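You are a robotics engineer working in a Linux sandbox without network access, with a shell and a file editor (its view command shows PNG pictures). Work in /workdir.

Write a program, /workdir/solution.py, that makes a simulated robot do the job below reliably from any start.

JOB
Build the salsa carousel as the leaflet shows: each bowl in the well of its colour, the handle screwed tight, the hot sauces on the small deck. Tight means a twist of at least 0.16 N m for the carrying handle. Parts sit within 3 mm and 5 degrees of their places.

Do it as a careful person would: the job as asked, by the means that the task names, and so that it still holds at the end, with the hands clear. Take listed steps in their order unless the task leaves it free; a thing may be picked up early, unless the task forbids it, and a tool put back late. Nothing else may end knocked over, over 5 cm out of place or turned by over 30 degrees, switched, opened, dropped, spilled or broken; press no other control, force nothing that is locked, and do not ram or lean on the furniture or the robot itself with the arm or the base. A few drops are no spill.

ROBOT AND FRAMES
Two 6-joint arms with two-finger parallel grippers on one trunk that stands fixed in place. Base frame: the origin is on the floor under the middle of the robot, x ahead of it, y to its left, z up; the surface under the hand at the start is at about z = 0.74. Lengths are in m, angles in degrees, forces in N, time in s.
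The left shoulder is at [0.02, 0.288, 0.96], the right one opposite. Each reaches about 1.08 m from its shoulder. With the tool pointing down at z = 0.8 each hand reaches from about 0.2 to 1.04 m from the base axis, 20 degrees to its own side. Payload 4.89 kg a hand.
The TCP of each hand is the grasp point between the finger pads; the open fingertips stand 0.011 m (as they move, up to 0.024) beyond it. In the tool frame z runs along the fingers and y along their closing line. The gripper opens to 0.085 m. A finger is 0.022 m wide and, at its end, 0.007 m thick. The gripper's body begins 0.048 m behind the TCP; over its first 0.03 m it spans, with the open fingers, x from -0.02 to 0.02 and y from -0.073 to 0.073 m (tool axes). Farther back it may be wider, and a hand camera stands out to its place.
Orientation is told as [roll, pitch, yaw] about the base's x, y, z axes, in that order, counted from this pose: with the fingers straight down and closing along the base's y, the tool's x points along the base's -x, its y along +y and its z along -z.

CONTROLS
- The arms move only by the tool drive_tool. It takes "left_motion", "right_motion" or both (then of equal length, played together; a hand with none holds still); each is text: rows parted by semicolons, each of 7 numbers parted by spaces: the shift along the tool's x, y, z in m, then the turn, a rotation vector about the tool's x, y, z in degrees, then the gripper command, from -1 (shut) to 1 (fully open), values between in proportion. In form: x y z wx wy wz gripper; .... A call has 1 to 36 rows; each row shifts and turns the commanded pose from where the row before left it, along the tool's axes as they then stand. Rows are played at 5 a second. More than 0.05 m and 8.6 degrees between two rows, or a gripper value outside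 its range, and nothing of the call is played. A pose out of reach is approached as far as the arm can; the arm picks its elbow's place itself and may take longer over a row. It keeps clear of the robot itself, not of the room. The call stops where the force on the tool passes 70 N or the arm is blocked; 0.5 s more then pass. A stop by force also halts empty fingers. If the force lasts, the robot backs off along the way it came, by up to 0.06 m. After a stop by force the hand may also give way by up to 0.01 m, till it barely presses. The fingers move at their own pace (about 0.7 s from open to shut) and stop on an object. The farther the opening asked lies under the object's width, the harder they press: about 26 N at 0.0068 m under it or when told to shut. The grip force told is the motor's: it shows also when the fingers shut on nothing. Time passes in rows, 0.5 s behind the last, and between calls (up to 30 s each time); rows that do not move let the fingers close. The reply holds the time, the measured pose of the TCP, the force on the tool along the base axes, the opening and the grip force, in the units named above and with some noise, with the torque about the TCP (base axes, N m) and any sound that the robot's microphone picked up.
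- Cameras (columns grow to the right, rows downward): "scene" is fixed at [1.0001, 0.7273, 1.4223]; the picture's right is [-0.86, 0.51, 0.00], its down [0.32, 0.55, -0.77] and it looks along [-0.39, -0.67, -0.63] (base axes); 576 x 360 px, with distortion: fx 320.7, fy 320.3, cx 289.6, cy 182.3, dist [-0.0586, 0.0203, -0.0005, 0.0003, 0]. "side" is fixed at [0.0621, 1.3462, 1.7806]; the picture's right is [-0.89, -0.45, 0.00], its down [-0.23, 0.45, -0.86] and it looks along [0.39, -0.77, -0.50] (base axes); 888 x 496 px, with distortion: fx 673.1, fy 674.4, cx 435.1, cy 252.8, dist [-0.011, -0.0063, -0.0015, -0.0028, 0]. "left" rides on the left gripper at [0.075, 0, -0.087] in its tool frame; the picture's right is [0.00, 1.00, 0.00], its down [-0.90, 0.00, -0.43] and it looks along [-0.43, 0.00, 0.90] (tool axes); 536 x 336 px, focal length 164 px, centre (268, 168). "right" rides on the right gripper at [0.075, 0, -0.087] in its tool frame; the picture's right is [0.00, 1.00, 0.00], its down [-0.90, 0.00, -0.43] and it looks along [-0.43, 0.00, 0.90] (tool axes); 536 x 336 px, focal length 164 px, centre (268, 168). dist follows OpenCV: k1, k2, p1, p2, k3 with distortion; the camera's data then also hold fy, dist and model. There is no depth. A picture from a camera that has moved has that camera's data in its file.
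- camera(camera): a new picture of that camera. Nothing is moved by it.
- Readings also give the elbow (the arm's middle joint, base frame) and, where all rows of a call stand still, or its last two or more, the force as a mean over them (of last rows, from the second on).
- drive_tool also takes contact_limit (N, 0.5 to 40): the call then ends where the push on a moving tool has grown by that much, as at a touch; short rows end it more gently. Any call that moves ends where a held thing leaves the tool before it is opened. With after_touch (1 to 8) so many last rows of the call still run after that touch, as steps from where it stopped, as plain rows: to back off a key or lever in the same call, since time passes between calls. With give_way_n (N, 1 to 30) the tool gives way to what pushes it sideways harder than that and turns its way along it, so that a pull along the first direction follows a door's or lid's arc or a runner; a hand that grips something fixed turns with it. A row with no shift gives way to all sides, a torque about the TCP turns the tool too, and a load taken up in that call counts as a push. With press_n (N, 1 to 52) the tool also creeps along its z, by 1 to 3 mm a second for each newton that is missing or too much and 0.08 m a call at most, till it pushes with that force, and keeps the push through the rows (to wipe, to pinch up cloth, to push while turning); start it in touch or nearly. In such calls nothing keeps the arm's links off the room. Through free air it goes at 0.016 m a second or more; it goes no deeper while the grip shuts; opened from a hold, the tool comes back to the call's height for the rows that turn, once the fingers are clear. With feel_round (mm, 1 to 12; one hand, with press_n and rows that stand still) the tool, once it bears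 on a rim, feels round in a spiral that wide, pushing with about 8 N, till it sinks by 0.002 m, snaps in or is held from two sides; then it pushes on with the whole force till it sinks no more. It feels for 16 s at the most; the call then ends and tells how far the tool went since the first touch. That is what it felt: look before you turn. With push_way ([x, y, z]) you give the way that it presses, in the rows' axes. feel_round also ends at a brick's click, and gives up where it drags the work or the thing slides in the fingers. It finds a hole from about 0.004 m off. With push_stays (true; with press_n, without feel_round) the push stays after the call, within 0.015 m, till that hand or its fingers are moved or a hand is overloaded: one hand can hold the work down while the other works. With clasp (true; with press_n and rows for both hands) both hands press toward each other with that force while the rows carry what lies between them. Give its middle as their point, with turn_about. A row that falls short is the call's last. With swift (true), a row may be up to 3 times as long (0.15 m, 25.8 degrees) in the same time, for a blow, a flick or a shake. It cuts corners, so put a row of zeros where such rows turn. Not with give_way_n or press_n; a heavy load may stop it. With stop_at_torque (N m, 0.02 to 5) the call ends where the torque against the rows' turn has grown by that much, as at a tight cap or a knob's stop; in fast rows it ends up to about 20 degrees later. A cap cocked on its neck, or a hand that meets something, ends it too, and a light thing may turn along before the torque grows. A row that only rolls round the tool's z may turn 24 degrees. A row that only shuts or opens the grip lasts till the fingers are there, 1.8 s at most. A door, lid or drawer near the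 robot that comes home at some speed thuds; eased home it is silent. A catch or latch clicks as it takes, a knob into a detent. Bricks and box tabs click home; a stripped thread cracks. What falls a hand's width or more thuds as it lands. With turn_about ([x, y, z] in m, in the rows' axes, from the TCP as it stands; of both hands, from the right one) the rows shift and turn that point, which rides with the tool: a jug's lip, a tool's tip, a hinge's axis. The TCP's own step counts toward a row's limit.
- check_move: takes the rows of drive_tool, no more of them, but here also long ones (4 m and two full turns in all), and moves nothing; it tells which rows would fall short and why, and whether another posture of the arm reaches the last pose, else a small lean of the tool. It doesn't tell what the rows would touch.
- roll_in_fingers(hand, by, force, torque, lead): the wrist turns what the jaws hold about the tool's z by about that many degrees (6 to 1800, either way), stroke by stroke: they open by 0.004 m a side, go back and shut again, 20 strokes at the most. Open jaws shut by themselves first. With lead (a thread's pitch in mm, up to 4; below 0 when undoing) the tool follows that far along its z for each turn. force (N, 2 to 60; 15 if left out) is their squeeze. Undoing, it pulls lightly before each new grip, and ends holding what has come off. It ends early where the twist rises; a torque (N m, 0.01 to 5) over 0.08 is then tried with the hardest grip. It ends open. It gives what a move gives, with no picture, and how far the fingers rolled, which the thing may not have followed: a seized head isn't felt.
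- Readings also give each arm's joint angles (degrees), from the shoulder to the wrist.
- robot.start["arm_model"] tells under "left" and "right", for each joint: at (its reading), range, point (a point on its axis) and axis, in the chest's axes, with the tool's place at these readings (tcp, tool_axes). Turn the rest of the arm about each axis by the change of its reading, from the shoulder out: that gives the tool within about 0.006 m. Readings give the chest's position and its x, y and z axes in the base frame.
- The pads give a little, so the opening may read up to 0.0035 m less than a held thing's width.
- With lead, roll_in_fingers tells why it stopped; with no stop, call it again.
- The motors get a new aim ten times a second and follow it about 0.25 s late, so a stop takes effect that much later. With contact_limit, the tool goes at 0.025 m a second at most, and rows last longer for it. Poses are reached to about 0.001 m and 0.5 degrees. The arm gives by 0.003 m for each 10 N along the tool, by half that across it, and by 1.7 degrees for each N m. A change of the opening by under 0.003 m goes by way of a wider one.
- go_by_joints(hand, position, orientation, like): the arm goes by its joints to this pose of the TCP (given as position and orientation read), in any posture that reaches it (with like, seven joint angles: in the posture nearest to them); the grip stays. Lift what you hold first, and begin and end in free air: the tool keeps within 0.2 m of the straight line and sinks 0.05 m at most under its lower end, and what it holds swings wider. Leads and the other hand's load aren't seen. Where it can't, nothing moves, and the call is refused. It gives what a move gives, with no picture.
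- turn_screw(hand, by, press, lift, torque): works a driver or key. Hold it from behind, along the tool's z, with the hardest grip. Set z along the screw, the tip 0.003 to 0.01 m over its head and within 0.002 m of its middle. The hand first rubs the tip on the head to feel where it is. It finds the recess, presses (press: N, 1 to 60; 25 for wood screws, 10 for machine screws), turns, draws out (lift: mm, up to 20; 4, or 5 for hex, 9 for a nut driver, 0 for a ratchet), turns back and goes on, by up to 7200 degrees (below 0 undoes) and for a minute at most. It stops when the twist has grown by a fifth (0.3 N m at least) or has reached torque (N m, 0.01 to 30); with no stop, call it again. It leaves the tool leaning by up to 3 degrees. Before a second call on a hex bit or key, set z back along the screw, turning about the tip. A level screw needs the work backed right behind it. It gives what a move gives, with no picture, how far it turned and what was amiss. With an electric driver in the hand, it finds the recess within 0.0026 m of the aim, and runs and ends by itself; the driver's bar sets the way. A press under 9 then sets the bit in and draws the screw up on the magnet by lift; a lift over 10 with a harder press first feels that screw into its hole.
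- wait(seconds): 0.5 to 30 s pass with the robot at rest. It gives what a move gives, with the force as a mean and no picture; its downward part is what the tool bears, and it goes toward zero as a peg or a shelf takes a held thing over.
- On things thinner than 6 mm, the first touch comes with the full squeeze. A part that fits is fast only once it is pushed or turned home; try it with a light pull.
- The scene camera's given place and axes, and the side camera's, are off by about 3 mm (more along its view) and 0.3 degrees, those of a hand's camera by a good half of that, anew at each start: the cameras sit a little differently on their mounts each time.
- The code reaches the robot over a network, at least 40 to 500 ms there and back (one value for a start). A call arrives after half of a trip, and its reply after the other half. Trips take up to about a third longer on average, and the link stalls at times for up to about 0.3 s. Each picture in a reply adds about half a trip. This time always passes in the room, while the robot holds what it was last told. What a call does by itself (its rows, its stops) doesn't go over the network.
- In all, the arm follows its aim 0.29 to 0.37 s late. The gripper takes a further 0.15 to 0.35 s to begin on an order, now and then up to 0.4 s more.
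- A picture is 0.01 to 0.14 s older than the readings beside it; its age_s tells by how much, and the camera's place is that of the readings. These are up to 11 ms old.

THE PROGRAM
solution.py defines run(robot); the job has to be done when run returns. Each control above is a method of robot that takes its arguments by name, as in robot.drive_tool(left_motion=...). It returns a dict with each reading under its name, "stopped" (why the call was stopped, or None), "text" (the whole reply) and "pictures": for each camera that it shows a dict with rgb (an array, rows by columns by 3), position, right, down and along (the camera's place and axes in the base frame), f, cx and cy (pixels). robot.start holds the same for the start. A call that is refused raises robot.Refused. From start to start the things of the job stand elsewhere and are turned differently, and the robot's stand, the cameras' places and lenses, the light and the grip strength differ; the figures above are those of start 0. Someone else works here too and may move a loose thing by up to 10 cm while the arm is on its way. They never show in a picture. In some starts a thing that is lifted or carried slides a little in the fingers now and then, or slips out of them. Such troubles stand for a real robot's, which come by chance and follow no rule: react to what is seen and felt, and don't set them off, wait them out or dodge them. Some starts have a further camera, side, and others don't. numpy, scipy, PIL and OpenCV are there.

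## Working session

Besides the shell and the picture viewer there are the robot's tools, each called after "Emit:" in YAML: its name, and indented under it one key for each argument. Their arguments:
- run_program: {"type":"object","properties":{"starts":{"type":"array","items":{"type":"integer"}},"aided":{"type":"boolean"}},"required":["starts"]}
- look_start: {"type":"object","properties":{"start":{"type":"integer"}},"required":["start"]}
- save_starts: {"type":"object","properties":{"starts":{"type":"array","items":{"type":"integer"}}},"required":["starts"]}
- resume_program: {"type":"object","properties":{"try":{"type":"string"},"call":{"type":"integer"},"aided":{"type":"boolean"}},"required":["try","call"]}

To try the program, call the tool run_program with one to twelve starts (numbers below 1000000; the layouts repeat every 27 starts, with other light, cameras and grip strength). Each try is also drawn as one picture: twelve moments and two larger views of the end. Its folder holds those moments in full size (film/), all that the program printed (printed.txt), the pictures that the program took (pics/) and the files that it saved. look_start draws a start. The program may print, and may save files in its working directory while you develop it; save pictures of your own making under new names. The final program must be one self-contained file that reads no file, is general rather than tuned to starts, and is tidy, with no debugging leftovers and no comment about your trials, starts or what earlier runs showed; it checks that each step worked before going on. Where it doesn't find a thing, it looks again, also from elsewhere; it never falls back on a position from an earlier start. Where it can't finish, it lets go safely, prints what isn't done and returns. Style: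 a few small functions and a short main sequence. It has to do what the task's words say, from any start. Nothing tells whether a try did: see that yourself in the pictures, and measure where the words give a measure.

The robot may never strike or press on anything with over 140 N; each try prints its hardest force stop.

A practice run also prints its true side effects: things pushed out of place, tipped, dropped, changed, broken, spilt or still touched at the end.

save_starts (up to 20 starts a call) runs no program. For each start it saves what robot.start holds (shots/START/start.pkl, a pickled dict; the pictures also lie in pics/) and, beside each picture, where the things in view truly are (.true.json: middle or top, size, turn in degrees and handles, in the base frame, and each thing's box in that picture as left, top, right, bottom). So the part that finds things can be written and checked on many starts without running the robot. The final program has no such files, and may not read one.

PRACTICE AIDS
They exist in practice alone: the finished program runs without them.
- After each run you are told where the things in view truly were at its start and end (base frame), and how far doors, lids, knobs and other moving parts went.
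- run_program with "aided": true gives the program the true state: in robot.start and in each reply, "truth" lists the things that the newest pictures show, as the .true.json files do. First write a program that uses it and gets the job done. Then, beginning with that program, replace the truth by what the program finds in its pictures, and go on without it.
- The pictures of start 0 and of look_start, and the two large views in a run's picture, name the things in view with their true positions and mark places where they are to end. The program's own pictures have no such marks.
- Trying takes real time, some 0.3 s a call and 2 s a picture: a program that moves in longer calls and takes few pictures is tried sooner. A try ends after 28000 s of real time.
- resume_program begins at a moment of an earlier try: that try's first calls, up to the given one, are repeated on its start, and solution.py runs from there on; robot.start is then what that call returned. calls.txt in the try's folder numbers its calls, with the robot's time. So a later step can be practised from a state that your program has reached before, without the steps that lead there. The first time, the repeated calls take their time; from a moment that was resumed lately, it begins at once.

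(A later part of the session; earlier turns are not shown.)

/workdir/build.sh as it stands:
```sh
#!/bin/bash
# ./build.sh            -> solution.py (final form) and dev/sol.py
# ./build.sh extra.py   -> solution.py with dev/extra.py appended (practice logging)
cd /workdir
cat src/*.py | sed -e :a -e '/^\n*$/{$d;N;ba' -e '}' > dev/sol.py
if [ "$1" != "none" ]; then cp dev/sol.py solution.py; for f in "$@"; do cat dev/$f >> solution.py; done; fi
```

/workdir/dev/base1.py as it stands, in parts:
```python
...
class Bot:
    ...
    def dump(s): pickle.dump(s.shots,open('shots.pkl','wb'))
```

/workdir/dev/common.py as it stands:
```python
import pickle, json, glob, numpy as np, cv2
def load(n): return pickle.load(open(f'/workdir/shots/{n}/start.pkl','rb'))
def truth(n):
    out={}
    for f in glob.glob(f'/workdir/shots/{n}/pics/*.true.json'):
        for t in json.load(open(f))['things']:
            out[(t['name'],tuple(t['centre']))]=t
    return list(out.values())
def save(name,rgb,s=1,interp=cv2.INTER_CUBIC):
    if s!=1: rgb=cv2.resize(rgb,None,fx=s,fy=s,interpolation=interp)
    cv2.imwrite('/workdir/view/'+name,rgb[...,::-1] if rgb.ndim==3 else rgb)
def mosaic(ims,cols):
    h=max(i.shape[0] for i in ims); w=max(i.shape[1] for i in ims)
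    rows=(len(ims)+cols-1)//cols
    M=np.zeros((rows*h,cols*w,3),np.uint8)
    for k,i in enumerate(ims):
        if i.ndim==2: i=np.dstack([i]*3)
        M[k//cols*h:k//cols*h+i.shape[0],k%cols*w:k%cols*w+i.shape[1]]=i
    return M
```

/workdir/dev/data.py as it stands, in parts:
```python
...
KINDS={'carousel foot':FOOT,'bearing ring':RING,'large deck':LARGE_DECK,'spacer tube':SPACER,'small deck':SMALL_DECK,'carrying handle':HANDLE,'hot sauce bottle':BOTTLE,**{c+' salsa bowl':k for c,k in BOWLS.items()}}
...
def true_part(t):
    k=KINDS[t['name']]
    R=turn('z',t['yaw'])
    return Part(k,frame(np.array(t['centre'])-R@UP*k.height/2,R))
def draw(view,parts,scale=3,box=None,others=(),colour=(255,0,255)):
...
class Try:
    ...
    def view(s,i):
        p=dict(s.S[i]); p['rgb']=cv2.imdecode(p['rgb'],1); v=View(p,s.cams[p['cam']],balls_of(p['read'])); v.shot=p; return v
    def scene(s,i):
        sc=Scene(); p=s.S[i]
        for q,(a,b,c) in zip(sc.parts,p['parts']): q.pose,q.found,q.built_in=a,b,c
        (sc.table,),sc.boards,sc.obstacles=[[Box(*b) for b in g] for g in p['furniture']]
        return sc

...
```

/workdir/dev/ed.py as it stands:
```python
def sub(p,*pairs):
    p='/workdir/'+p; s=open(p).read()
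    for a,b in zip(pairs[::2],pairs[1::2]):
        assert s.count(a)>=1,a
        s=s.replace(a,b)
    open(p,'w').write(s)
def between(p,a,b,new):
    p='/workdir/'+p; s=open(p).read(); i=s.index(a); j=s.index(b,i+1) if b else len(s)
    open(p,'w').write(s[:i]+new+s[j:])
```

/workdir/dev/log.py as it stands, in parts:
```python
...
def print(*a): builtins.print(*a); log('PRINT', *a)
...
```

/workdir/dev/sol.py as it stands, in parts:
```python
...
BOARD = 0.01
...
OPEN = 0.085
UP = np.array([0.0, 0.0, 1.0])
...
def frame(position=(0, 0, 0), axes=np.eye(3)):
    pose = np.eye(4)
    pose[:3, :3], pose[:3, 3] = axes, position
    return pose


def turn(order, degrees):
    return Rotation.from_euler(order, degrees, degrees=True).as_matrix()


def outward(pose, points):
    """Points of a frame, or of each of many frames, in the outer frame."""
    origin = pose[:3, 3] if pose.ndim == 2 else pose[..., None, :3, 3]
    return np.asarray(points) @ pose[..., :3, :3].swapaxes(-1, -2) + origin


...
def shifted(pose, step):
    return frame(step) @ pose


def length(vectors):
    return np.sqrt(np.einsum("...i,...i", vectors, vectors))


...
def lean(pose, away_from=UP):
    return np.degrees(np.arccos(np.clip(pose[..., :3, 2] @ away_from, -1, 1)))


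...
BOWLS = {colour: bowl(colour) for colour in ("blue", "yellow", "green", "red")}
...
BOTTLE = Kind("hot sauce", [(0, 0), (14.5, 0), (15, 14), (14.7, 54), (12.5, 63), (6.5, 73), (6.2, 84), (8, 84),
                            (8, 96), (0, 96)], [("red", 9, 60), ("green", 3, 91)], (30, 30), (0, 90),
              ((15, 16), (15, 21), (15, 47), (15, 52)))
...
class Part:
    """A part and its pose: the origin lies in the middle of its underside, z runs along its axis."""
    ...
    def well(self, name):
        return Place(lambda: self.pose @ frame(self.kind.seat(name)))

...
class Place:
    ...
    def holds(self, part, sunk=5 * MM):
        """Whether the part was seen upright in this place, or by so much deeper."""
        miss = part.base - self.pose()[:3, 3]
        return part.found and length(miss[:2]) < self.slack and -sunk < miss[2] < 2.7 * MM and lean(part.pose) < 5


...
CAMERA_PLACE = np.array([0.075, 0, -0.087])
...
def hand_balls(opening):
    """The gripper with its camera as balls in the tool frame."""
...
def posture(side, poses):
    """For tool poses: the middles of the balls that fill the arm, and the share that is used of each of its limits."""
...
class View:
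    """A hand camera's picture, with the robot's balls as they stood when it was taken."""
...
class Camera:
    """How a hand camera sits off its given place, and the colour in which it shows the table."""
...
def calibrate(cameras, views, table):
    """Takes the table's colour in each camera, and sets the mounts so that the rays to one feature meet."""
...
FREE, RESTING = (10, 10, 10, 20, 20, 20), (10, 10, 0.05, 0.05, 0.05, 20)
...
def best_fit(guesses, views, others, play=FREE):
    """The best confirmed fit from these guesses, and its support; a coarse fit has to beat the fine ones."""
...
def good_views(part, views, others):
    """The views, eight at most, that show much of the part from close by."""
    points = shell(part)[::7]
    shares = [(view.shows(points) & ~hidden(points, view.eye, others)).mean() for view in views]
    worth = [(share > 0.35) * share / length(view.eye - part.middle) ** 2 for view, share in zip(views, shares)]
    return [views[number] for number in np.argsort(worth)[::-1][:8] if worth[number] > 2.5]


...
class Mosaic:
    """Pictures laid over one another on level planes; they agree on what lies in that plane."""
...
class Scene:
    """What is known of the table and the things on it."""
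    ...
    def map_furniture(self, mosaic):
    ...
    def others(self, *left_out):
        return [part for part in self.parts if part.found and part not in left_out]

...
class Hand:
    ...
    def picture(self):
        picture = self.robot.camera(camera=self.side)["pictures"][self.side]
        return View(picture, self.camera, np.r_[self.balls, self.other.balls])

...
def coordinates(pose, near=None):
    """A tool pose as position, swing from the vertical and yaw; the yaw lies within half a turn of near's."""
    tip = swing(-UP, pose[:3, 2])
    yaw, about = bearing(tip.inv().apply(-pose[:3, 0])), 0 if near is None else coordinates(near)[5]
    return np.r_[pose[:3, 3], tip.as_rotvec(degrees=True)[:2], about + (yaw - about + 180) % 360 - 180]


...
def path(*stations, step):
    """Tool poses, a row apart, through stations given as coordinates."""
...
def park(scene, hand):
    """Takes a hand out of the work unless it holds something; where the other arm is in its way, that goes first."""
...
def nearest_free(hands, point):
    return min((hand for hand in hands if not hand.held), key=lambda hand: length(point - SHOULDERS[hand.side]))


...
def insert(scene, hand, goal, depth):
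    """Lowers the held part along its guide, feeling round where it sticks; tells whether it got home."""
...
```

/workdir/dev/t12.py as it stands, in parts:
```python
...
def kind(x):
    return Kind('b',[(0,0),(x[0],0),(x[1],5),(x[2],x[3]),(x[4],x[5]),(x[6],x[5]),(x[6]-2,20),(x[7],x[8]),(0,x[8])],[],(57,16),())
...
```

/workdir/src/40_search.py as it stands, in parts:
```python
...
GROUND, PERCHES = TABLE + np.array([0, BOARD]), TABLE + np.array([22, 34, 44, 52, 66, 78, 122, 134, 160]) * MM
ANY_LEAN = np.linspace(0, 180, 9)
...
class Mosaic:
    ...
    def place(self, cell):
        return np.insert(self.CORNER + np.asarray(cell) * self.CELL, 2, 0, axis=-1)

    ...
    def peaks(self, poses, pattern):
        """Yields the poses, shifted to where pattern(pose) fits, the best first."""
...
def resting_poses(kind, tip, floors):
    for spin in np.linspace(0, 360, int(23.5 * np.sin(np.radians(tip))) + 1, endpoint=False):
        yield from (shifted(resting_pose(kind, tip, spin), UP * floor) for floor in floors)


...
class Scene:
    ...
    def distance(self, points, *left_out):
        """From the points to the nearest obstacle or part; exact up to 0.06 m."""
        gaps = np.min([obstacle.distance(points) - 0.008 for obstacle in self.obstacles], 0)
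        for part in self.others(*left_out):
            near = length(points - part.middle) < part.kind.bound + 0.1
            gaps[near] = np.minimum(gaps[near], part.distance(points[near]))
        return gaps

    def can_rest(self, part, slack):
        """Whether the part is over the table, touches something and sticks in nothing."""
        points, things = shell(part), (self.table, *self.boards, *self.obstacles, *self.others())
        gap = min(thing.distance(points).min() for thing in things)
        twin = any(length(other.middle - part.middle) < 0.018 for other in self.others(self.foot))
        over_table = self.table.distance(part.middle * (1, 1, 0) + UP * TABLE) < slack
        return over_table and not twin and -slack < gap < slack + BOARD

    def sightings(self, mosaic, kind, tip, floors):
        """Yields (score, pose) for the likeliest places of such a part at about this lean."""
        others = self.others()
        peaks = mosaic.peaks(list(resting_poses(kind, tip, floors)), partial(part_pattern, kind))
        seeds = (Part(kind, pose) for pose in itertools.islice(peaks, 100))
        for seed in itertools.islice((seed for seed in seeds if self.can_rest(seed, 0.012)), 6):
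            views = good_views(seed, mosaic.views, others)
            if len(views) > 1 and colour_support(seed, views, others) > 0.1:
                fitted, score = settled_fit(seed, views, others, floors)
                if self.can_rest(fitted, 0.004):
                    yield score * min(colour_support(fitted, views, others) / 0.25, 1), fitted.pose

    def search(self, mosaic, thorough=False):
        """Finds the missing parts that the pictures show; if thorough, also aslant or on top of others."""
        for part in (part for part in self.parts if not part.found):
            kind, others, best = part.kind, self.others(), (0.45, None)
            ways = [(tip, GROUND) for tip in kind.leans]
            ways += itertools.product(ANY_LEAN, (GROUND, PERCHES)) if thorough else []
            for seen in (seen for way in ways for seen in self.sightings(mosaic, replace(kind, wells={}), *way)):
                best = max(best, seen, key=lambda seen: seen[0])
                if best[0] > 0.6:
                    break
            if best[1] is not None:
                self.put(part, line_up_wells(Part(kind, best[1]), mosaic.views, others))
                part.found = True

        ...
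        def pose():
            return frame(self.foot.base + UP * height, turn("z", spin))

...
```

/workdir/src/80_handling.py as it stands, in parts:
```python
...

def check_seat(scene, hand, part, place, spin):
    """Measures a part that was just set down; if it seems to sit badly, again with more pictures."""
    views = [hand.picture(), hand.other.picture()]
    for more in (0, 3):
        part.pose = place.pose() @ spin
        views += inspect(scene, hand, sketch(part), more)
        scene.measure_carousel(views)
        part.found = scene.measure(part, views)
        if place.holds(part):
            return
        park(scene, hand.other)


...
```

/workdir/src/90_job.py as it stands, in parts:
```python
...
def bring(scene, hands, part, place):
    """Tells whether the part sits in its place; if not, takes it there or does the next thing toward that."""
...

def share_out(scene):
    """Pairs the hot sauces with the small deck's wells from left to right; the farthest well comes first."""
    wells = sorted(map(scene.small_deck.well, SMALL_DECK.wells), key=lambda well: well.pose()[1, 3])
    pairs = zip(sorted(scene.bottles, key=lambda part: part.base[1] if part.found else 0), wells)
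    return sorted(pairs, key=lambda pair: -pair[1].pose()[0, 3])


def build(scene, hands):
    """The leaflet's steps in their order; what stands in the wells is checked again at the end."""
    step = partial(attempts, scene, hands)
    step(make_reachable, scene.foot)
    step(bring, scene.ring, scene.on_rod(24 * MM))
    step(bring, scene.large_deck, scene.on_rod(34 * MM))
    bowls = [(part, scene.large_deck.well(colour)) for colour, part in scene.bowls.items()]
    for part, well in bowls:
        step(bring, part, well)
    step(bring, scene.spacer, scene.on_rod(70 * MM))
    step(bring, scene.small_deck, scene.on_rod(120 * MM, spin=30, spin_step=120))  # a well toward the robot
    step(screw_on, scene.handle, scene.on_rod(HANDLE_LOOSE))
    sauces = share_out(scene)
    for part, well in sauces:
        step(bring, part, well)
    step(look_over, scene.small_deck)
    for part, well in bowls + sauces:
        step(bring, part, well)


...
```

```bash
cd /workdir && awk 'NR>=630' runs/023_start1009/calls.txt | awk '{printf "%s:%s:%s ", $1,int($2),substr($4,1,2)}'; sed -n 60,90p dev/data.py
```

```text
630:1197:ch 631:1201:dr 632:1202:ca 633:1204:ch 634:1211:dr 635:1211:ca 636:1215:dr 637:1216:dr 638:1217:dr 639:1219:dr 640:1221:dr 641:1221:ch 642:1224:dr 643:1224:ca 644:1225:ch 645:1232:dr 646:1232:ca 647:1233:ch 648:1236:dr 649:1236:ca 650:1237:ch 651:1242:dr 652:1242:ca 653:1273:ch 654:1276:dr 655:1277:ch 656:1280:dr 657:1281:ca 658:1281:ch 659:1284:dr 660:1284:ca 661:1285:ch 662:1288:dr 663:1288:ca 664:1288:ch 665:1290:dr 666:1291:ca 667:1291:ch 668:1295:dr 669:1295:ca 670:1296:ch 671:1299:dr 672:1299:ca 673:1300:ch 674:1302:dr 675:1302:ca 676:1303:ch 677:1307:dr 678:1307:ca 679:1308:ch 680:1311:dr 681:1311:ca 682:1312:ch 683:1315:dr 684:1315:ca 685:1316:ch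 686:1320:dr 687:1320:ch 688:1323:dr 689:1324:ca 690:1324:ch 691:1327:dr 692:1328:ca 693:1328:ch 694:1331:dr 695:1332:ca 696:1332:ch 697:1337:dr 698:1337:ca 699:1338:ch 700:1341:dr 701:1341:ca 702:1342:ch 703:1345:dr 704:1345:ca 705:1346:ch 706:1350:dr 707:1351:ca 708:1351:ch 709:1354:dr 710:1354:ca 711:1355:ch 712:1357:dr 713:1357:ca 714:1358:ch 715:1362:dr 716:1362:ca 717:1363:ch 718:1366:dr 719:1366:ca 720:1398:dr 721:1399:dr 722:1400:dr 723:1401:dr 724:1411:dr 725:1412:dr 726:1413:dr 727:1414:dr 728:1415:dr 729:1416:dr 730:1418:dr 731:1419:dr 732:1442:dr 733:1444:dr 734:1445:dr 735:1446:dr 736:1455:dr 737:1456:dr 738:1458:dr 739:1459:dr 740:1460:dr 741:1461:dr 742:1462:dr 743:1463:dr 744:1486:dr 745:1487:dr 746:1488:dr 747:1489:dr 748:1498:dr 749:1499:dr 750:1500:dr 751:1501:dr 752:1502:dr 753:1503:dr 754:1504:dr 755:1505:dr 756:1530:dr 757:1531:dr 758:1532:dr 759:1533:dr 760:1543:dr 761:1544:dr 762:1545:dr 763:1546:dr 764:1547:dr 765:1548:dr 766:1549:dr 767:1550:dr 768:1575:dr 769:1576:dr 770:1578:dr 771:1579:dr 772:1589:dr 773:1590:dr 774:1591:dr 775:1592:dr 776:1593:dr 777:1594:dr 778:1595:dr 779:1596:dr 780:1621:dr 781:1622:dr 782:1623:dr 783:1624:dr 784:1634:dr 785:1635:dr 786:1636:dr 787:1637:dr 788:1638:dr 789:1639:dr 790:1641:dr 791:1642:dr 792:1668:dr 793:1669:dr 794:1670:dr 795:1671:dr 796:1682:dr 797:1683:dr 798:1684:dr 799:1685:dr 800:1686:dr 801:1687:dr 802:1688:dr 803:1689:dr 804:1714:dr 805:1715:dr 806:1716:dr 807:1717:dr 808:1728:dr 809:1729:dr 810:1730:dr 811:1731:dr 812:1732:dr 813:1733:dr 814:1734:dr 815:1735:dr 816:1762:dr 817:1763:dr 818:1764:dr 819:1765:dr 820:1775:dr 821:1776:dr 822:1777:dr 823:1778:dr 824:1780:dr 825:1781:dr 826:1782:dr 827:1783:dr 828:1810:dr 829:1811:dr 830:1812:dr 831:1813:dr 832:1823:dr 833:1824:dr 834:1826:dr 835:1827:dr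 836:1828:dr 837:1829:dr 838:1830:dr 839:1831:dr 840:1857:dr 841:1858:dr 842:1859:dr 843:1860:dr 844:1871:dr 845:1872:dr 846:1873:dr 847:1874:dr 848:1875:dr 849:1877:dr 850:1878:dr 851:1879:dr 852:1880:dr 853:1881:dr 854:1882:dr 855:1883:dr 856:1883:ch 857:1887:dr     def check_move(s,**k): return {'text':'ok'}
def fake_hands(read):
    read=dict(read); l,r=H=Hand(FakeRobot(),'left',read),Hand(FakeRobot(),'right',read); l.other,r.other=r,l; return H
def put(h,pose):
    h.readings[h.side+'_position']=pose[:3,3]; h.readings[h.side+'_orientation']=Rotation.from_matrix(pose[:3,:3]@FINGERS_DOWN).as_euler('xyz',degrees=True)
```

```bash
cd /workdir/dev && export OMP_NUM_THREADS=1 OPENBLAS_NUM_THREADS=1 && cat > plain.py <<'EOF'
"""Views from the pics/ folder of a try that was run without the practice log."""
from data import *
import json,re,os
CAM=frame(CAMERA_PLACE,Rotation.from_matrix(np.array([[0,1,0],[-.9,0,-.43],[-.43,0,.9]]).T).as_matrix())
def load(run):
    cams={c:Camera() for c in('left','right')}; V={}; last={}
    for f in sorted(glob.glob(f'/workdir/runs/{run}/pics/*_*t.json'),key=lambda f:int(os.path.basename(f).split('_')[0])):
        n,side=os.path.basename(f)[:-5].split('_'); p=json.load(open(f)); p['rgb']=cv2.imread(f[:-4]+'png')[...,::-1].copy()
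        v=View(p,cams[side],None); T=v.given_pose@np.linalg.inv(CAM); b=hand_balls(OPEN)
        v.balls=np.r_[np.c_[outward(T,b[:,:3]),b[:,3]],np.insert(posture(side,T)[0],3,.045,axis=1)]; v.side=side; v.tool=T
        if int(n): V[int(n)]=v
    first=list(V.values())[:30]; sc=Scene(); sc.map_furniture(Mosaic(first)); calibrate(list(cams.values()),first,sc.table); sc.map_furniture(Mosaic(first))
    return V,sc
def set_truth(sc,text):
    b=iter(sc.bottles)
    for name,c,yaw in re.findall(r'([a-z][a-z ]+) middle (\[.*?\]), turned (\S+) deg',text):
        if name in KINDS:
            k=KINDS[name]; p=next(b) if k is BOTTLE else next(p for p in sc.parts if p.kind is k)
            p.pose=true_part(dict(name=name,centre=eval(c),yaw=float(yaw))).pose; p.found=p.built_in=True
EOF
cat > t21.py <<'EOF'
from plain import *
V,sc=load('023_start1009')
set_truth(sc,"carousel foot middle [0.791, -0.024, 0.823], turned -87.0 degrees; bearing ring middle [0.791, -0.024, 0.769], turned 93.0 degrees; large deck middle [0.791, -0.023, 0.792], turned -2.0 degrees; spacer tube middle [0.791, -0.024, 0.835], turned -64.0 degrees; small deck middle [0.792, -0.024, 0.877], turned -84.0 degrees; red salsa bowl middle [0.735, -0.075, 0.8], turned -99.0 degrees; green salsa bowl middle [0.842, -0.08, 0.8], turned 75.0 degrees; yellow salsa bowl middle [0.848, 0.03, 0.8], turned -84.0 degrees; blue salsa bowl middle [0.739, 0.032, 0.8], turned -22.0 degrees; hot sauce bottle middle [0.808, 0.015, 0.913], turned -145.0 degrees; hot sauce bottle middle [0.816, -0.058, 0.913], turned -42.0 degrees; hot sauce bottle middle [0.75, -0.028, 0.913], turned 81.0 degrees; carrying handle middle [0.791, -0.024, 0.943], turned -160.0 degrees")
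pickle.dump((V,sc),open('/tmp/v1009.pkl','wb'))
views=[V[n] for n in(669,672,675,680,683,686)]
for p in [*sc.bowls.values(),*sc.bottles]:
    o=sc.others(p); g=good_views(p,views,o)
    print(p.kind.name,[views.index(v) for v in g],end=' ')
    for play in (RESTING,FREE):
        if g: f,s=best_fit([p],g,o,play); print((f.base-p.base)*1000,'%.1f %.2f'%(lean(f.pose),s),end=' | ')
    print()
G=sc.bowls['green']
ims=[draw(V[n],[G],3,(G.middle,.09),sc.others(G)) for n in(669,672,675,680,683,686,689,698,701,704,707,707)]
cv2.imwrite('/workdir/view/g9.png',np.vstack([np.hstack(ims[i:i+4]) for i in(0,4,8)])[...,::-1])
print(coordinates(V[689].tool)*[1000,1000,1000,1,1,1])
EOF
python3 t21.py
```

```text
blue bowl [2, 0, 1, 5, 3] [-0.58  0.25 -0.  ] 0.0 0.61 | [-0.34  0.01 -0.03] 0.9 0.62 | 
yellow bowl [1, 2, 5] [-0.4  -0.47 -0.  ] 0.0 0.61 | [ 2.03 -2.84 -1.63] 4.3 0.65 | 
green bowl [4, 3] [-0.9   1.16  0.  ] 0.0 0.54 | [ 2.24 -0.83 -3.34] 6.2 0.60 | 
red bowl [4, 3, 0, 2, 5] [-0.46 -0.06 -0.01] 0.0 0.60 | [-0.15 -0.   -0.47] 0.5 0.61 | 
hot sauce [1, 5, 0, 2, 3, 4] [ 0.26 -0.24 -0.01] 0.0 0.65 | [ 0.47 -0.23 -0.37] 0.1 0.65 | 
hot sauce [4, 3, 0, 1, 5, 2] [-0.2   0.15 -0.01] 0.0 0.65 | [-0.83  0.22 -0.4 ] 0.7 0.67 | 
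hot sauce [0, 3, 5, 2, 4, 1] [ 0.07 -0.11 -0.02] 0.0 0.71 | [ 0.02 -0.23 -0.36] 0.1 0.72 | 
[844.31 -83.71 941.26  21.46  12.29 119.67]
```

View /workdir/view/g9.png

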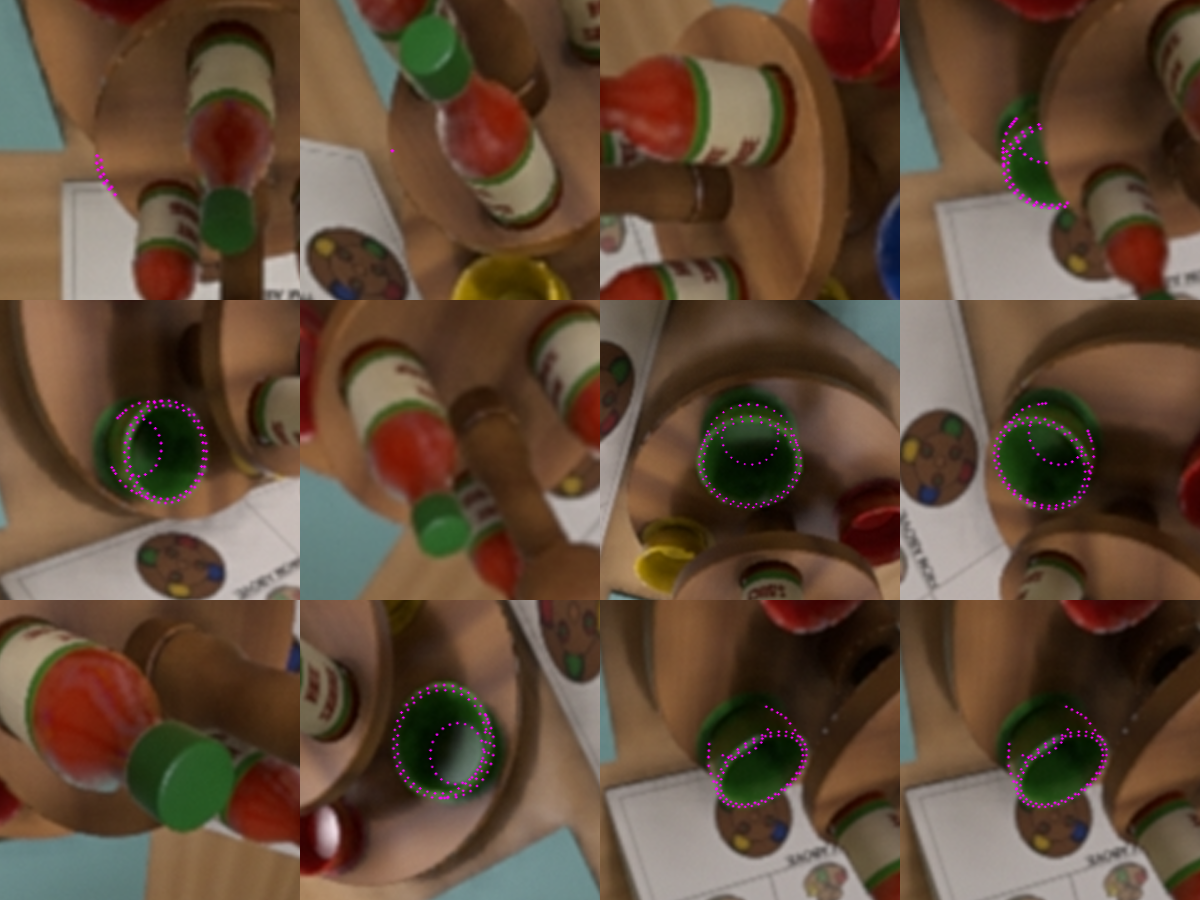

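```bash
cd /workdir/dev && export OMP_NUM_THREADS=1 OPENBLAS_NUM_THREADS=1 && cat > t22.py <<'EOF'
from plain import *
V,sc=pickle.load(open('/tmp/v1009.pkl','rb'))
G=sc.bowls['green']; P=G.pose.copy(); well=sc.large_deck.well('green')
for ns in [(698,701,704,707),(689,698,704),(680,683,698),(680,683,704),(698,707),(683,707),[n for n in V if n>710]]:
    views=[V[n] for n in ns]; o=sc.others(G); G.pose=well.pose(); g=good_views(G,views,o)
    print(len(g),end=' ')
    for play in (RESTING,FREE):
        f,s=best_fit([G],g,o,play); print((f.base-P[:3,3])*1000,'%.1f %.2f'%(lean(f.pose),s),end=' | ')
    print()
for ns in [(698,701,704,707),[n for n in V if n>710]]:
    G.found=False; sc.search(Mosaic([V[n] for n in ns]),thorough=True); print('search',G.found,(G.base-P[:3,3])*1000,lean(G.pose),well.holds(G))
G.pose=P; G.found=True
T=V[689].tool
for dz in np.arange(0,.13,.015):
    b=hand_balls(.073); c=outward(shifted(T,-UP*dz),b[:,:3]); a=posture('right',shifted(T,-UP*dz))[0]
    print('%.3f'%dz,{p.kind.name+str(i):round((p.distance(c)-b[:,3]).min()*1000) for i,p in enumerate(sc.parts) if (p.distance(c)-b[:,3]).min()<.015},'leaflet',round((sc.obstacles[3].distance(c)-b[:,3]).min()*1000),round((sc.obstacles[3].distance(a)-.045).min()*1000))
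EOF
python3 t22.py; sed -n '1,/^class Scene/p' ../src/40_search.py | tail -62
```

```text
3 [0.08 0.4  0.15] 0.0 0.58 | [-1.88  0.76 -0.21] 3.9 0.59 | 
3 [0.23 0.18 0.15] 0.0 0.61 | [-0.95  1.8  -0.32] 2.8 0.62 | 
3 [-0.59  0.43  0.15] 0.0 0.56 | [ 0.39  1.28 -2.27] 0.1 0.62 | 
3 [-0.13  1.13  0.15] 0.0 0.56 | [-1.69  0.51 -0.69] 3.8 0.60 | 
2 [-0.26  0.    0.15] 0.0 0.57 | [-1.54 -0.26 -0.04] 3.8 0.58 | 
2 [-0.67  0.89  0.15] 0.0 0.53 | [-2.6   0.88  0.07] 4.3 0.58 | 
3 [-0.23  0.59  0.15] 0.0 0.62 | [-0.64  0.83  0.62] 0.9 0.60 | 
search False [ 2.2  -0.05  0.15] 0.0 False
search True [-11.96  -9.19  48.86] 145.18340615503914 False
0.000 {} leaflet 102 149
0.015 {} leaflet 95 142
0.030 {} leaflet 88 135
0.045 {'small deck2': 12} leaflet 81 128
0.060 {'small deck2': 2} leaflet 74 122
0.075 {'small deck2': 2} leaflet 68 115
0.090 {'small deck2': 8} leaflet 61 108
0.105 {'small deck2': 12, 'green bowl5': 9} leaflet 54 101
0.120 {'small deck2': 13, 'green bowl5': 8, 'hot sauce8': 12} leaflet 47 94
    points = np.concatenate([np.linspace(a, b, 19)[1:-1] for a, b in zip(corners, corners[1:])])
    return points, np.repeat(unit(np.diff(corners, axis=0)), 17, axis=0)


def table_pattern(pose):
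    points, tangents = rectangle(TABLE_SIZE)
    return outward(pose, points), tangents


def leaflet_pattern(pose):
    points, tangents = rectangle(LEAFLET_SIZE)
    low = points[:, 0] < 0.12
    margin = outward(pose, points + 0.012 * np.cross(UP, tangents))
    return outward(pose, points[low]), tangents[low] @ pose[:3, :3].T, [("white", margin[low])]


def part_pattern(kind, pose):
    part = Part(kind, pose)
    eye = part.middle + (0.001, 0, 1)
    points, tangents = edges(part, eye)
    seen = ~hidden(outward(part.pose, points), eye, [part])
    return outward(part.pose, points[seen]), tangents[seen] @ part.pose[:3, :3].T, patches(part)


def resting_pose(kind, tip, spin):
    """The pose in which a part, tipped toward a bearing, rests on the ground with its middle over the origin."""
    part = Part(kind, frame(axes=turn("yz", (tip, spin))))
    return shifted(part.pose, -part.middle * (1, 1, 0) - UP * shell(part)[:, 2].min())


def resting_poses(kind, tip, floors):
    for spin in np.linspace(0, 360, int(23.5 * np.sin(np.radians(tip))) + 1, endpoint=False):
        yield from (shifted(resting_pose(kind, tip, spin), UP * floor) for floor in floors)


def turned(part, axes):
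    return replace(part, pose=frame(part.middle, axes) @ frame(-part.middle) @ part.pose)


def settled_fit(seed, views, others, floors):
    """Fits a part from a rough pose; it is taken to stand upright on a floor unless the pictures deny that."""
    guesses = [turned(seed, spin[:3, :3]) for spin in spins(90 if 10 < lean(seed.pose) < 170 else 360)]
    part, score = best_fit([best_fit(guesses, views, others)[0]], views, others)
    if part.pose[:3, 2] @ (-1, 0, 2) < 0:
        part.swap_ends()
    if lean(part.pose) > 9:
        return part, score
    upright = turned(part, swing(part.pose[:3, 2], UP).as_matrix())
    upright.pose[2, 3] = min(floors, key=lambda floor: abs(floor - upright.base[2]))
    return plainer(best_fit([upright], views, others, RESTING), (part, score))


def line_up_wells(part, views, others):
    """The part's pose, spun about its axis so that its wells lie on those in the pictures."""
    def agreement(spun):
        return support(spun, views, others) * colour_support(spun, views, others)

    views, poses = good_views(part, views, others), part.pose @ spins(4 if part.kind.wells else 360)
    return max((Part(part.kind, pose) for pose in poses), key=agreement).pose


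class Scene:
```

```bash
cd /workdir/dev && export OMP_NUM_THREADS=1 OPENBLAS_NUM_THREADS=1 && sed -n 1,75p ../src/40_search.py
```

```text
# ---------------------------------------------------------------- finding things

TABLE_SIZE, LEAFLET_SIZE = (0.8, 1.2), (0.297, 0.42)
GROUND, PERCHES = TABLE + np.array([0, BOARD]), TABLE + np.array([22, 34, 44, 52, 66, 78, 122, 134, 160]) * MM
ANY_LEAN = np.linspace(0, 180, 9)
PEGS = np.array([(-0.005, -0.05, BOARD / 2), (-0.005, -0.115, BOARD / 2)])  # from the right board's middle


class Mosaic:
    """Pictures laid over one another on level planes; they agree on what lies in that plane."""
    CORNER, CELL, SHAPE, LAYER = np.array([0.25, -0.85]), 0.003, (400, 540), 0.005

    def __init__(self, views):
        self.views, self.layers = views, {}
        self.tones = [np.int16(1000 * view.tones(view.blurred(0.7))) for view in views]

    def place(self, cell):
        return np.insert(self.CORNER + np.asarray(cell) * self.CELL, 2, 0, axis=-1)

    def layer(self, look, level):
        """In per cent: the mean likeness to a colour, or for "edges" cosine and sine of the doubled direction."""
        if (look, level) not in self.layers:
            total = np.zeros((1 + (look == "edges"), *self.SHAPE), np.float32)
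            weight = np.full(self.SHAPE, 0.01, np.float32)
            for view, tones in zip(self.views, self.tones):
                (rows, columns), (tones, worth) = self.flatten(view, TABLE + level * self.LAYER, tones, view.worth)
                rate = edge_directions if look == "edges" else partial(likeness, colour=look)
                total[:, rows, columns] += worth * rate(tones / np.float32(1000))
                weight[rows, columns] += worth
            self.layers[look, level] = np.int8(np.round(100 * total / weight))
        return self.layers[look, level]

    def flatten(self, view, height, *images, size=300):
        """A view's images as they lie on a level plane, and the cells that they cover."""
        below = np.int32((view.eye[:2] - self.CORNER) / self.CELL)
        first = np.clip(below - size // 2, 0, np.subtract(self.SHAPE, size))
        lens = np.c_[np.eye(3, 2) * view.focal, np.append(view.centre, 1)]
        plane = np.c_[(0, self.CELL, 0), (self.CELL, 0, 0), self.place(first) + UP * height - view.eye]
        flat = [cv2.warpPerspective(image, lens @ view.pose[:3, :3].T @ plane, (size, size),
                                    flags=cv2.INTER_LINEAR | cv2.WARP_INVERSE_MAP) for image in images]
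        return tuple(slice(start, start + size) for start in first), flat

    def mean_at(self, look, points, factors):
        """For each cell: the mean of a look over these points, shifted to that cell."""
        total, every = np.zeros(self.SHAPE, np.float32), len(points) // 70 + 1
        for point, weights in zip(points[::every], np.float32(factors)[::every]):
            offset = np.int32(np.round(point[:2] / self.CELL))
            source, target = (tuple(map(slice, np.maximum(way, 0), self.SHAPE + way)) for way in (offset, -offset))
            for plane, weight in zip(self.layer(look, round((point[2] - TABLE) / self.LAYER)), weights):
                total[target] += plane[source] * weight
        return total / (100 * len(points[::every]))

    def match(self, points, tangents, areas=()):
        """For each cell: how well these edges and coloured areas fit when shifted there."""
        x, y = tangents.T[:2]
        outline = self.mean_at("edges", points, np.c_[y * y - x * x, -2 * x * y])
        colour = np.mean([self.mean_at(colour, spots, np.ones_like(spots)) for colour, spots in areas] or [1], 0)
        return np.maximum(outline, 0) * np.float32(colour + 0.15)

    def peaks(self, poses, pattern):
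        """Yields the poses, shifted to where pattern(pose) fits, the best first."""
        best, which = np.zeros(self.SHAPE, np.float32), np.zeros(self.SHAPE, int)
        for number, pose in enumerate(poses):
            score = self.match(*pattern(pose))
            which[score > best], best = number, np.maximum(best, score)
        cells = np.argwhere((best >= cv2.dilate(best, np.ones((9, 9)))) & (best > 0.1 * best.max()))
        for cell in sorted(map(tuple, cells), key=lambda cell: -best[cell]):
            yield shifted(poses[which[cell]], self.place(cell))

    def boards(self):
        painted = cv2.morphologyEx(np.uint8(self.layer("board", 2)[0] > 40), cv2.MORPH_OPEN, np.ones((3, 3)))
        for patch in cv2.findContours(painted, cv2.RETR_EXTERNAL, cv2.CHAIN_APPROX_SIMPLE)[0]:
            (column, row), sides, angle = cv2.minAreaRect(patch)
            quarters = round(angle / 90)
            size = np.append((np.roll(sides, quarters + 1) + 2) * self.CELL, BOARD)
```

```bash
cd /workdir/dev && export OMP_NUM_THREADS=1 OPENBLAS_NUM_THREADS=1 && python3 - <<'EOF'
from ed import *
between('src/40_search.py','    def sightings(','            views = good_views(seed','''    def sightings(self, mosaic, kind, poses, floors):
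        """Yields (score, pose) for such a part, fitted from the first few of these poses in which it can rest."""
        others, seeds = self.others(), (Part(kind, pose) for pose in itertools.islice(poses, 100))
        for seed in itertools.islice((seed for seed in seeds if self.can_rest(seed, 0.012)), 6):
''')
between('src/40_search.py','            kind, others, best = part.kind','                best = max(best','''            kind, others, best = replace(part.kind, wells={}), self.others(), (0.45, None)
            trails = leads(mosaic, kind, part.pose, thorough)
            for seen in (seen for trail in trails for seen in self.sightings(mosaic, kind, *trail)):
''')
sub('src/40_search.py','def turned(part, axes):','''def leads(mosaic, kind, last_seen, thorough):
    """Yields (poses, floors) for a missing part: where it was last seen, then its likeliest places at each lean."""
    ways = [(tip, GROUND) for tip in kind.leans]
    ways += itertools.product(ANY_LEAN, (GROUND, PERCHES)) if thorough else []
    if last_seen is not None:
        yield [last_seen], (*GROUND, last_seen[2, 3])
    for tip, floors in ways:
        yield mosaic.peaks(list(resting_poses(kind, tip, floors)), partial(part_pattern, kind)), floors


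def turned(part, axes):''')
sub('src/80_handling.py','''def check_seat(scene, hand, part, place, spin):
    """Measures a part that was just set down; if it seems to sit badly, again with more pictures."""
    views = [hand.picture(), hand.other.picture()]
    for more in (0, 3):
''','''def check_seat(scene, hand, part, place, spin, looks=(0, 3)):
    """Measures a part that was set down; while it seems to sit badly, again with so many more pictures."""
    views = [hand.picture(), hand.other.picture()]
    for more in looks:
''')
sub('src/90_job.py','''def share_out(scene):''','''def make_sure(scene, hands, part, place):
    """Tells whether a part still sits in its place; one that seems slightly off is looked at before it is moved."""
    if not place.holds(part) and length(part.base - place.pose()[:3, 3]) < 0.015:
        hand = nearest_free(hands, part.base)
        park(scene, hand.other)
        check_seat(scene, hand, part, place, frame(), looks=(3, 3))
    return part.found and bring(scene, hands, part, place)


def share_out(scene):''',
'''    for part, well in bowls + sauces:
        step(bring, part, well)''','''    for part, well in bowls + sauces:
        step(make_sure, part, well)''')
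EOF
cd .. && ./build.sh none && cd dev && cat > t23.py <<'EOF'
from plain import *
V,sc=pickle.load(open('/tmp/v1009.pkl','rb'))
G=sc.bowls['green']; P=G.pose.copy(); well=sc.large_deck.well('green')
S=Scene.sightings
def s2(s,*a):
    for x in S(s,*a):
        if x[0]>.4: print('   seen %.2f'%x[0],(x[1]-P)[:3,3]*1000,'%.0f'%lean(x[1]))
        yield x
Scene.sightings=s2
for ns in [(698,701,704,707),[n for n in V if n>710]]:
    G.pose=shifted(P,(.002,-.001,-.003))@frame(axes=turn('x',6)); G.found=False; sc.search(Mosaic([V[n] for n in ns]),thorough=True); print('search',G.found,(G.base-P[:3,3])*1000,lean(G.pose),well.holds(G))
EOF
time python3 t23.py
```

```text
   seen 0.42 [  5.34 -14.01  64.49] 157
   seen 0.43 [ 9.71 -7.45 65.69] 160
search False [ 2. -1. -3.] 6.000000000000086 False
   seen 0.55 [-11.96  -9.19  48.86] 145
search True [-11.96  -9.19  48.86] 145.18340615503914 False
real	1m15.930s
user	1m15.695s
sys	0m0.121s
```

```bash
cd /workdir/dev && export OMP_NUM_THREADS=1 OPENBLAS_NUM_THREADS=1 && python3 - <<'EOF'
from ed import *
sub('src/40_search.py','''touches something and sticks in nothing."""''','''touches something and sticks in nothing but a well."""''',
'''        gap = min(thing.distance(points).min() for thing in things)
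''','''        gaps = np.min([thing.distance(points) for thing in things], 0)
        for well in (deck.well(name) for deck in self.others() for name in deck.kind.wells):
            gaps[length(points - well.pose()[:3, 3]) < 0.024] = 0
''','-slack < gap < slack + BOARD','-slack < gaps.min() < slack + BOARD')
EOF
cd .. && ./build.sh none && cd dev && cat >> t23.py <<'EOF'
M=Mosaic([V[n] for n in V if n>665])
for p in [*sc.bowls.values(),*sc.bottles]:
    P=p.pose.copy() if p is not G else well.pose(); p.pose=shifted(P,UP*.06); p.found=False; sc.search(M,thorough=True); print(p.kind.name,p.found,(p.base-P[:3,3])*1000,lean(p.pose)); p.pose,p.found=P,True
EOF
time python3 t23.py
```

```text
   seen 0.53 [-0.07 -0.    2.15] 0
   seen 0.55 [-0.15 -0.02  2.14] 0
   seen 0.42 [  5.34 -14.01  64.49] 157
   seen 0.43 [ 9.71 -7.45 65.69] 160
search True [-0.15 -0.02  2.14] 0.002888432081887613 True
   seen 0.59 [ 1.14  1.45 -3.  ] 0
   seen 0.60 [-1.25  0.11  2.15] 0
   seen 0.59 [-1.31  0.21  2.15] 0
   seen 0.43 [17.84  5.44  8.12] 45
   seen 0.55 [-11.96  -9.19  48.86] 145
   seen 0.57 [-11.9   -9.1   48.37] 145
   seen 0.55 [-11.9   -9.15  48.5 ] 145
   seen 0.53 [-5.44 -8.92 46.95] 152
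search True [-1.25  0.11  2.15] 0.001992155075226172 True
   seen 0.59 [-0.93  0.42  2.13] 0
   seen 0.60 [-0.85  0.47  2.13] 0
   seen 0.62 [-0.81  0.69  2.14] 0
blue bowl True [-0.81  0.69  2.14] 0.0029631953320357956
   seen 0.54 [-1.35 -1.24  2.14] 0
   seen 0.54 [-1.52 -1.02  2.14] 0
   seen 0.55 [-1.52 -0.98  2.14] 0
   seen 0.53 [-8.65  8.13 48.76] 150
yellow bowl True [-1.52 -0.98  2.14] 0.00176989871537098
   seen 0.55 [-3.03 -0.1   1.99] 0
   seen 0.56 [-3.08 -0.08  1.99] 0
   seen 0.47 [ 7.73 19.31  7.95] 49
   seen 0.52 [-12.75  -8.75  45.4 ] 145
   seen 0.51 [-12.23  -9.03  45.36] 145
   seen 0.52 [-13.57  -8.05  46.26] 145
   seen 0.50 [-3.59 -9.51 46.34] 153
   seen 0.51 [-4.48 -8.28 43.88] 152
green bowl True [-3.08 -0.08  1.99] 0.004966822299893636
   seen 0.63 [-0.06  0.47 -0.35] 1
red bowl True [-0.06  0.47 -0.35] 0.8041870528568313
   seen 0.73 [ 0.35 -0.03 -0.34] 0
hot sauce True [ 0.35 -0.03 -0.34] 0.13561447127291
   seen 0.71 [-0.38  0.01 -0.29] 1
hot sauce True [-0.38  0.01 -0.29] 0.5485186355987866
   seen 0.73 [-0.34  0.14 -0.2 ] 0
hot sauce True [-0.34  0.14 -0.2 ] 0.27999624233386783
real	3m31.014s
user	3m30.281s
sys	0m0.159s
```

```bash
cd /workdir/dev && export OMP_NUM_THREADS=1 OPENBLAS_NUM_THREADS=1 && python3 - <<'EOF'
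from ed import *
sub('src/40_search.py','[22, 34, 44, 52, 66, 78, 122, 134, 160]','[22, 34, 42, 52, 66, 78, 124, 134, 160]')
EOF
cd .. && ./build.sh none && cd dev && cat > t24.py <<'EOF'
"""Survey search on recorded pictures against what that try had found; and empty wells taken for parts."""
from data import *
import sys
for d in sorted(glob.glob('/workdir/runs/%s/shots.pkl'%sys.argv[1])):
    r=d.split('/')[3]; T=Try(r); i=next(i for i,s in enumerate(T.S) if s['parts'] and s['parts'][0][1])
    old=T.scene(i); M=Mosaic([T.view(k) for k in range(i)]); sc=Scene(); sc.map_furniture(M); sc.search(M)
    bad=[(p.kind.name,p.found) for p in sc.parts if not p.found or min([length(p.middle-q.middle) for q in old.others() if q.kind is p.kind] or [1])>.002]
    ghosts=[]
    for deck in (sc.large_deck,sc.small_deck):
        for w in deck.kind.wells:
            P=deck.well(w).pose(); ghosts+=[round(float(s),2) for s,_ in sc.sightings(M,BOWLS.get(w,BOTTLE),[P],[P[2,3]])]
    print(r,bad,'ghost scores',ghosts,flush=True)
EOF
time timeout 570 python3 t24.py '0[12][80]*'
```

```text
018_start136 [] ghost scores []
018_start142 [] ghost scores []
018_start151 [] ghost scores []
018_start153 [] ghost scores []
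018_start154 [] ghost scores []
018_start155 [] ghost scores []
018_start156 [] ghost scores []
018_start158 [] ghost scores []
018_start161 [] ghost scores [0.24]
020_start163 [] ghost scores []
020_start164 [] ghost scores []
020_start167 [] ghost scores []
020_start169 [] ghost scores []
020_start172 [] ghost scores []
020_start175 [] ghost scores []
020_start177 [] ghost scores []
020_start178 [] ghost scores []
020_start179 [] ghost scores []
real	4m59.276s
user	4m58.434s
sys	0m0.567s
```

```bash
cd /workdir && cat > dev/doubt.py <<'EOF'


_lo = look_over
def look_over(scene, hands, _):
    _lo(scene, hands, _)
    for p in (*scene.bowls.values(), *scene.bottles):
        p.pose = p.pose @ frame((0.002, 0, -0.003), turn('x', 6.5))
    scene.bowls['yellow'].found = scene.bottles[0].found = False
    return True
EOF
./build.sh log.py doubt.py
```

```text
(no output)
```

Emit:
run_program:
  starts: [1009,1011]
  aided: true

```text
start 1009: the program ran to its end; ended at 1823 s after 849 calls; force stops 0; side effects: none; picture: runs/024_start1009/film.png
truly, at the start (base frame, m): carousel foot middle [0.71, -0.002, 0.823], turned -89.0 degrees; bearing ring middle [0.606, -0.364, 0.755], turned 33.0 degrees; large deck middle [0.756, 0.307, 0.768], turned 3.0 degrees; spacer tube middle [0.854, -0.099, 0.765], turned -49.0 degrees; small deck middle [0.793, -0.23, 0.767], turned -90.0 degrees; red salsa bowl middle [0.666, -0.229, 0.768], turned -97.0 degrees; green salsa bowl middle [0.769, -0.473, 0.758], turned -2.0 degrees; yellow salsa bowl middle [0.542, -0.107, 0.758], turned -83.0 degrees; blue salsa bowl middle [0.54, -0.009, 0.758], turned -19.0 degrees; hot sauce bottle middle [0.606, 0.282, 0.798], turned 122.0 degrees; hot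 sauce bottle middle [0.637, 0.149, 0.788], turned -125.0 degrees; hot sauce bottle middle [0.573, 0.106, 0.754], turned 7.0 degrees; carrying handle middle [0.904, -0.339, 0.788], turned -160.0 degrees; bowl board middle [0.713, -0.3, 0.75], turned -90.0 degrees; deck board middle [0.706, 0.305, 0.745], turned -87.0 degrees
truly, at the end (base frame, m): carousel foot middle [0.718, -0.058, 0.823], turned -87.0 degrees; bearing ring middle [0.717, -0.057, 0.769], turned 82.0 degrees; large deck middle [0.718, -0.058, 0.792], turned -25.0 degrees; spacer tube middle [0.718, -0.058, 0.835], turned -25.0 degrees; small deck middle [0.718, -0.058, 0.877], turned 9.0 degrees; red salsa bowl middle [0.645, -0.084, 0.8], turned -94.0 degrees; green salsa bowl middle [0.745, -0.13, 0.8], turned 33.0 degrees; yellow salsa bowl middle [0.791, -0.032, 0.8], turned -77.0 degrees; blue salsa bowl middle [0.693, 0.015, 0.8], turned -14.0 degrees; hot sauce bottle middle [0.751, -0.031, 0.913], turned -20.0 degrees; hot sauce bottle middle [0.724, -0.101, 0.913], turned -55.0 degrees; hot sauce bottle middle [0.679, -0.043, 0.913], turned 54.0 degrees; carrying handle middle [0.718, -0.058, 0.943], turned -160.0 degrees
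Trying again: the hot sauce did not go into its place.
The carousel is built.
END calls 849 pics 183 real 3022 cpu 101 MB 333

start 1011: the program ran to its end; ended at 1361 s after 666 calls; force stops 0; side effects: none; picture: runs/024_start1011/film.png
truly, at the start (base frame, m): carousel foot middle [0.796, 0.031, 0.823], turned 79.0 degrees; bearing ring middle [0.725, -0.327, 0.755], turned -108.0 degrees; large deck middle [0.792, 0.362, 0.768], turned -103.0 degrees; spacer tube middle [0.871, -0.27, 0.775], turned 167.0 degrees; small deck middle [0.761, -0.168, 0.767], turned 16.0 degrees; red salsa bowl middle [0.779, -0.433, 0.758], turned 114.0 degrees; green salsa bowl middle [0.864, -0.426, 0.758], turned 18.0 degrees; yellow salsa bowl middle [0.621, -0.009, 0.758], turned 45.0 degrees; blue salsa bowl middle [0.564, -0.253, 0.764], turned 177.0 degrees; hot sauce bottle middle [0.749, 0.187, 0.788], turned 179.0 degrees; hot sauce bottle middle [0.612, 0.369, 0.798], turned -2.0 degrees; hot sauce bottle middle [0.609, 0.544, 0.754], turned -172.0 degrees; carrying handle middle [0.661, -0.458, 0.788], turned -44.0 degrees; bowl board middle [0.751, -0.254, 0.75], turned -86.0 degrees; deck board middle [0.763, 0.34, 0.745], turned -90.0 degrees
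truly, at the end (base frame, m): carousel foot middle [0.796, 0.031, 0.823], turned 79.0 degrees; bearing ring middle [0.796, 0.031, 0.769], turned -4.0 degrees; large deck middle [0.796, 0.031, 0.792], turned -105.0 degrees; spacer tube middle [0.796, 0.031, 0.835], turned 172.0 degrees; small deck middle [0.796, 0.031, 0.877], turned 28.0 degrees; red salsa bowl middle [0.728, -0.008, 0.8], turned 157.0 degrees; green salsa bowl middle [0.834, -0.036, 0.8], turned 108.0 degrees; yellow salsa bowl middle [0.863, 0.069, 0.8], turned 30.0 degrees; blue salsa bowl middle [0.758, 0.097, 0.8], turned 73.0 degrees; hot sauce bottle middle [0.816, -0.006, 0.913], turned -136.0 degrees; hot sauce bottle middle [0.754, 0.033, 0.913], turned -77.0 degrees; hot sauce bottle middle [0.818, 0.068, 0.913], turned 42.0 degrees; carrying handle middle [0.796, 0.031, 0.944], turned 32.0 degrees
The carousel is built.
END calls 666 pics 163 real 1854 cpu 86 MB 334
```

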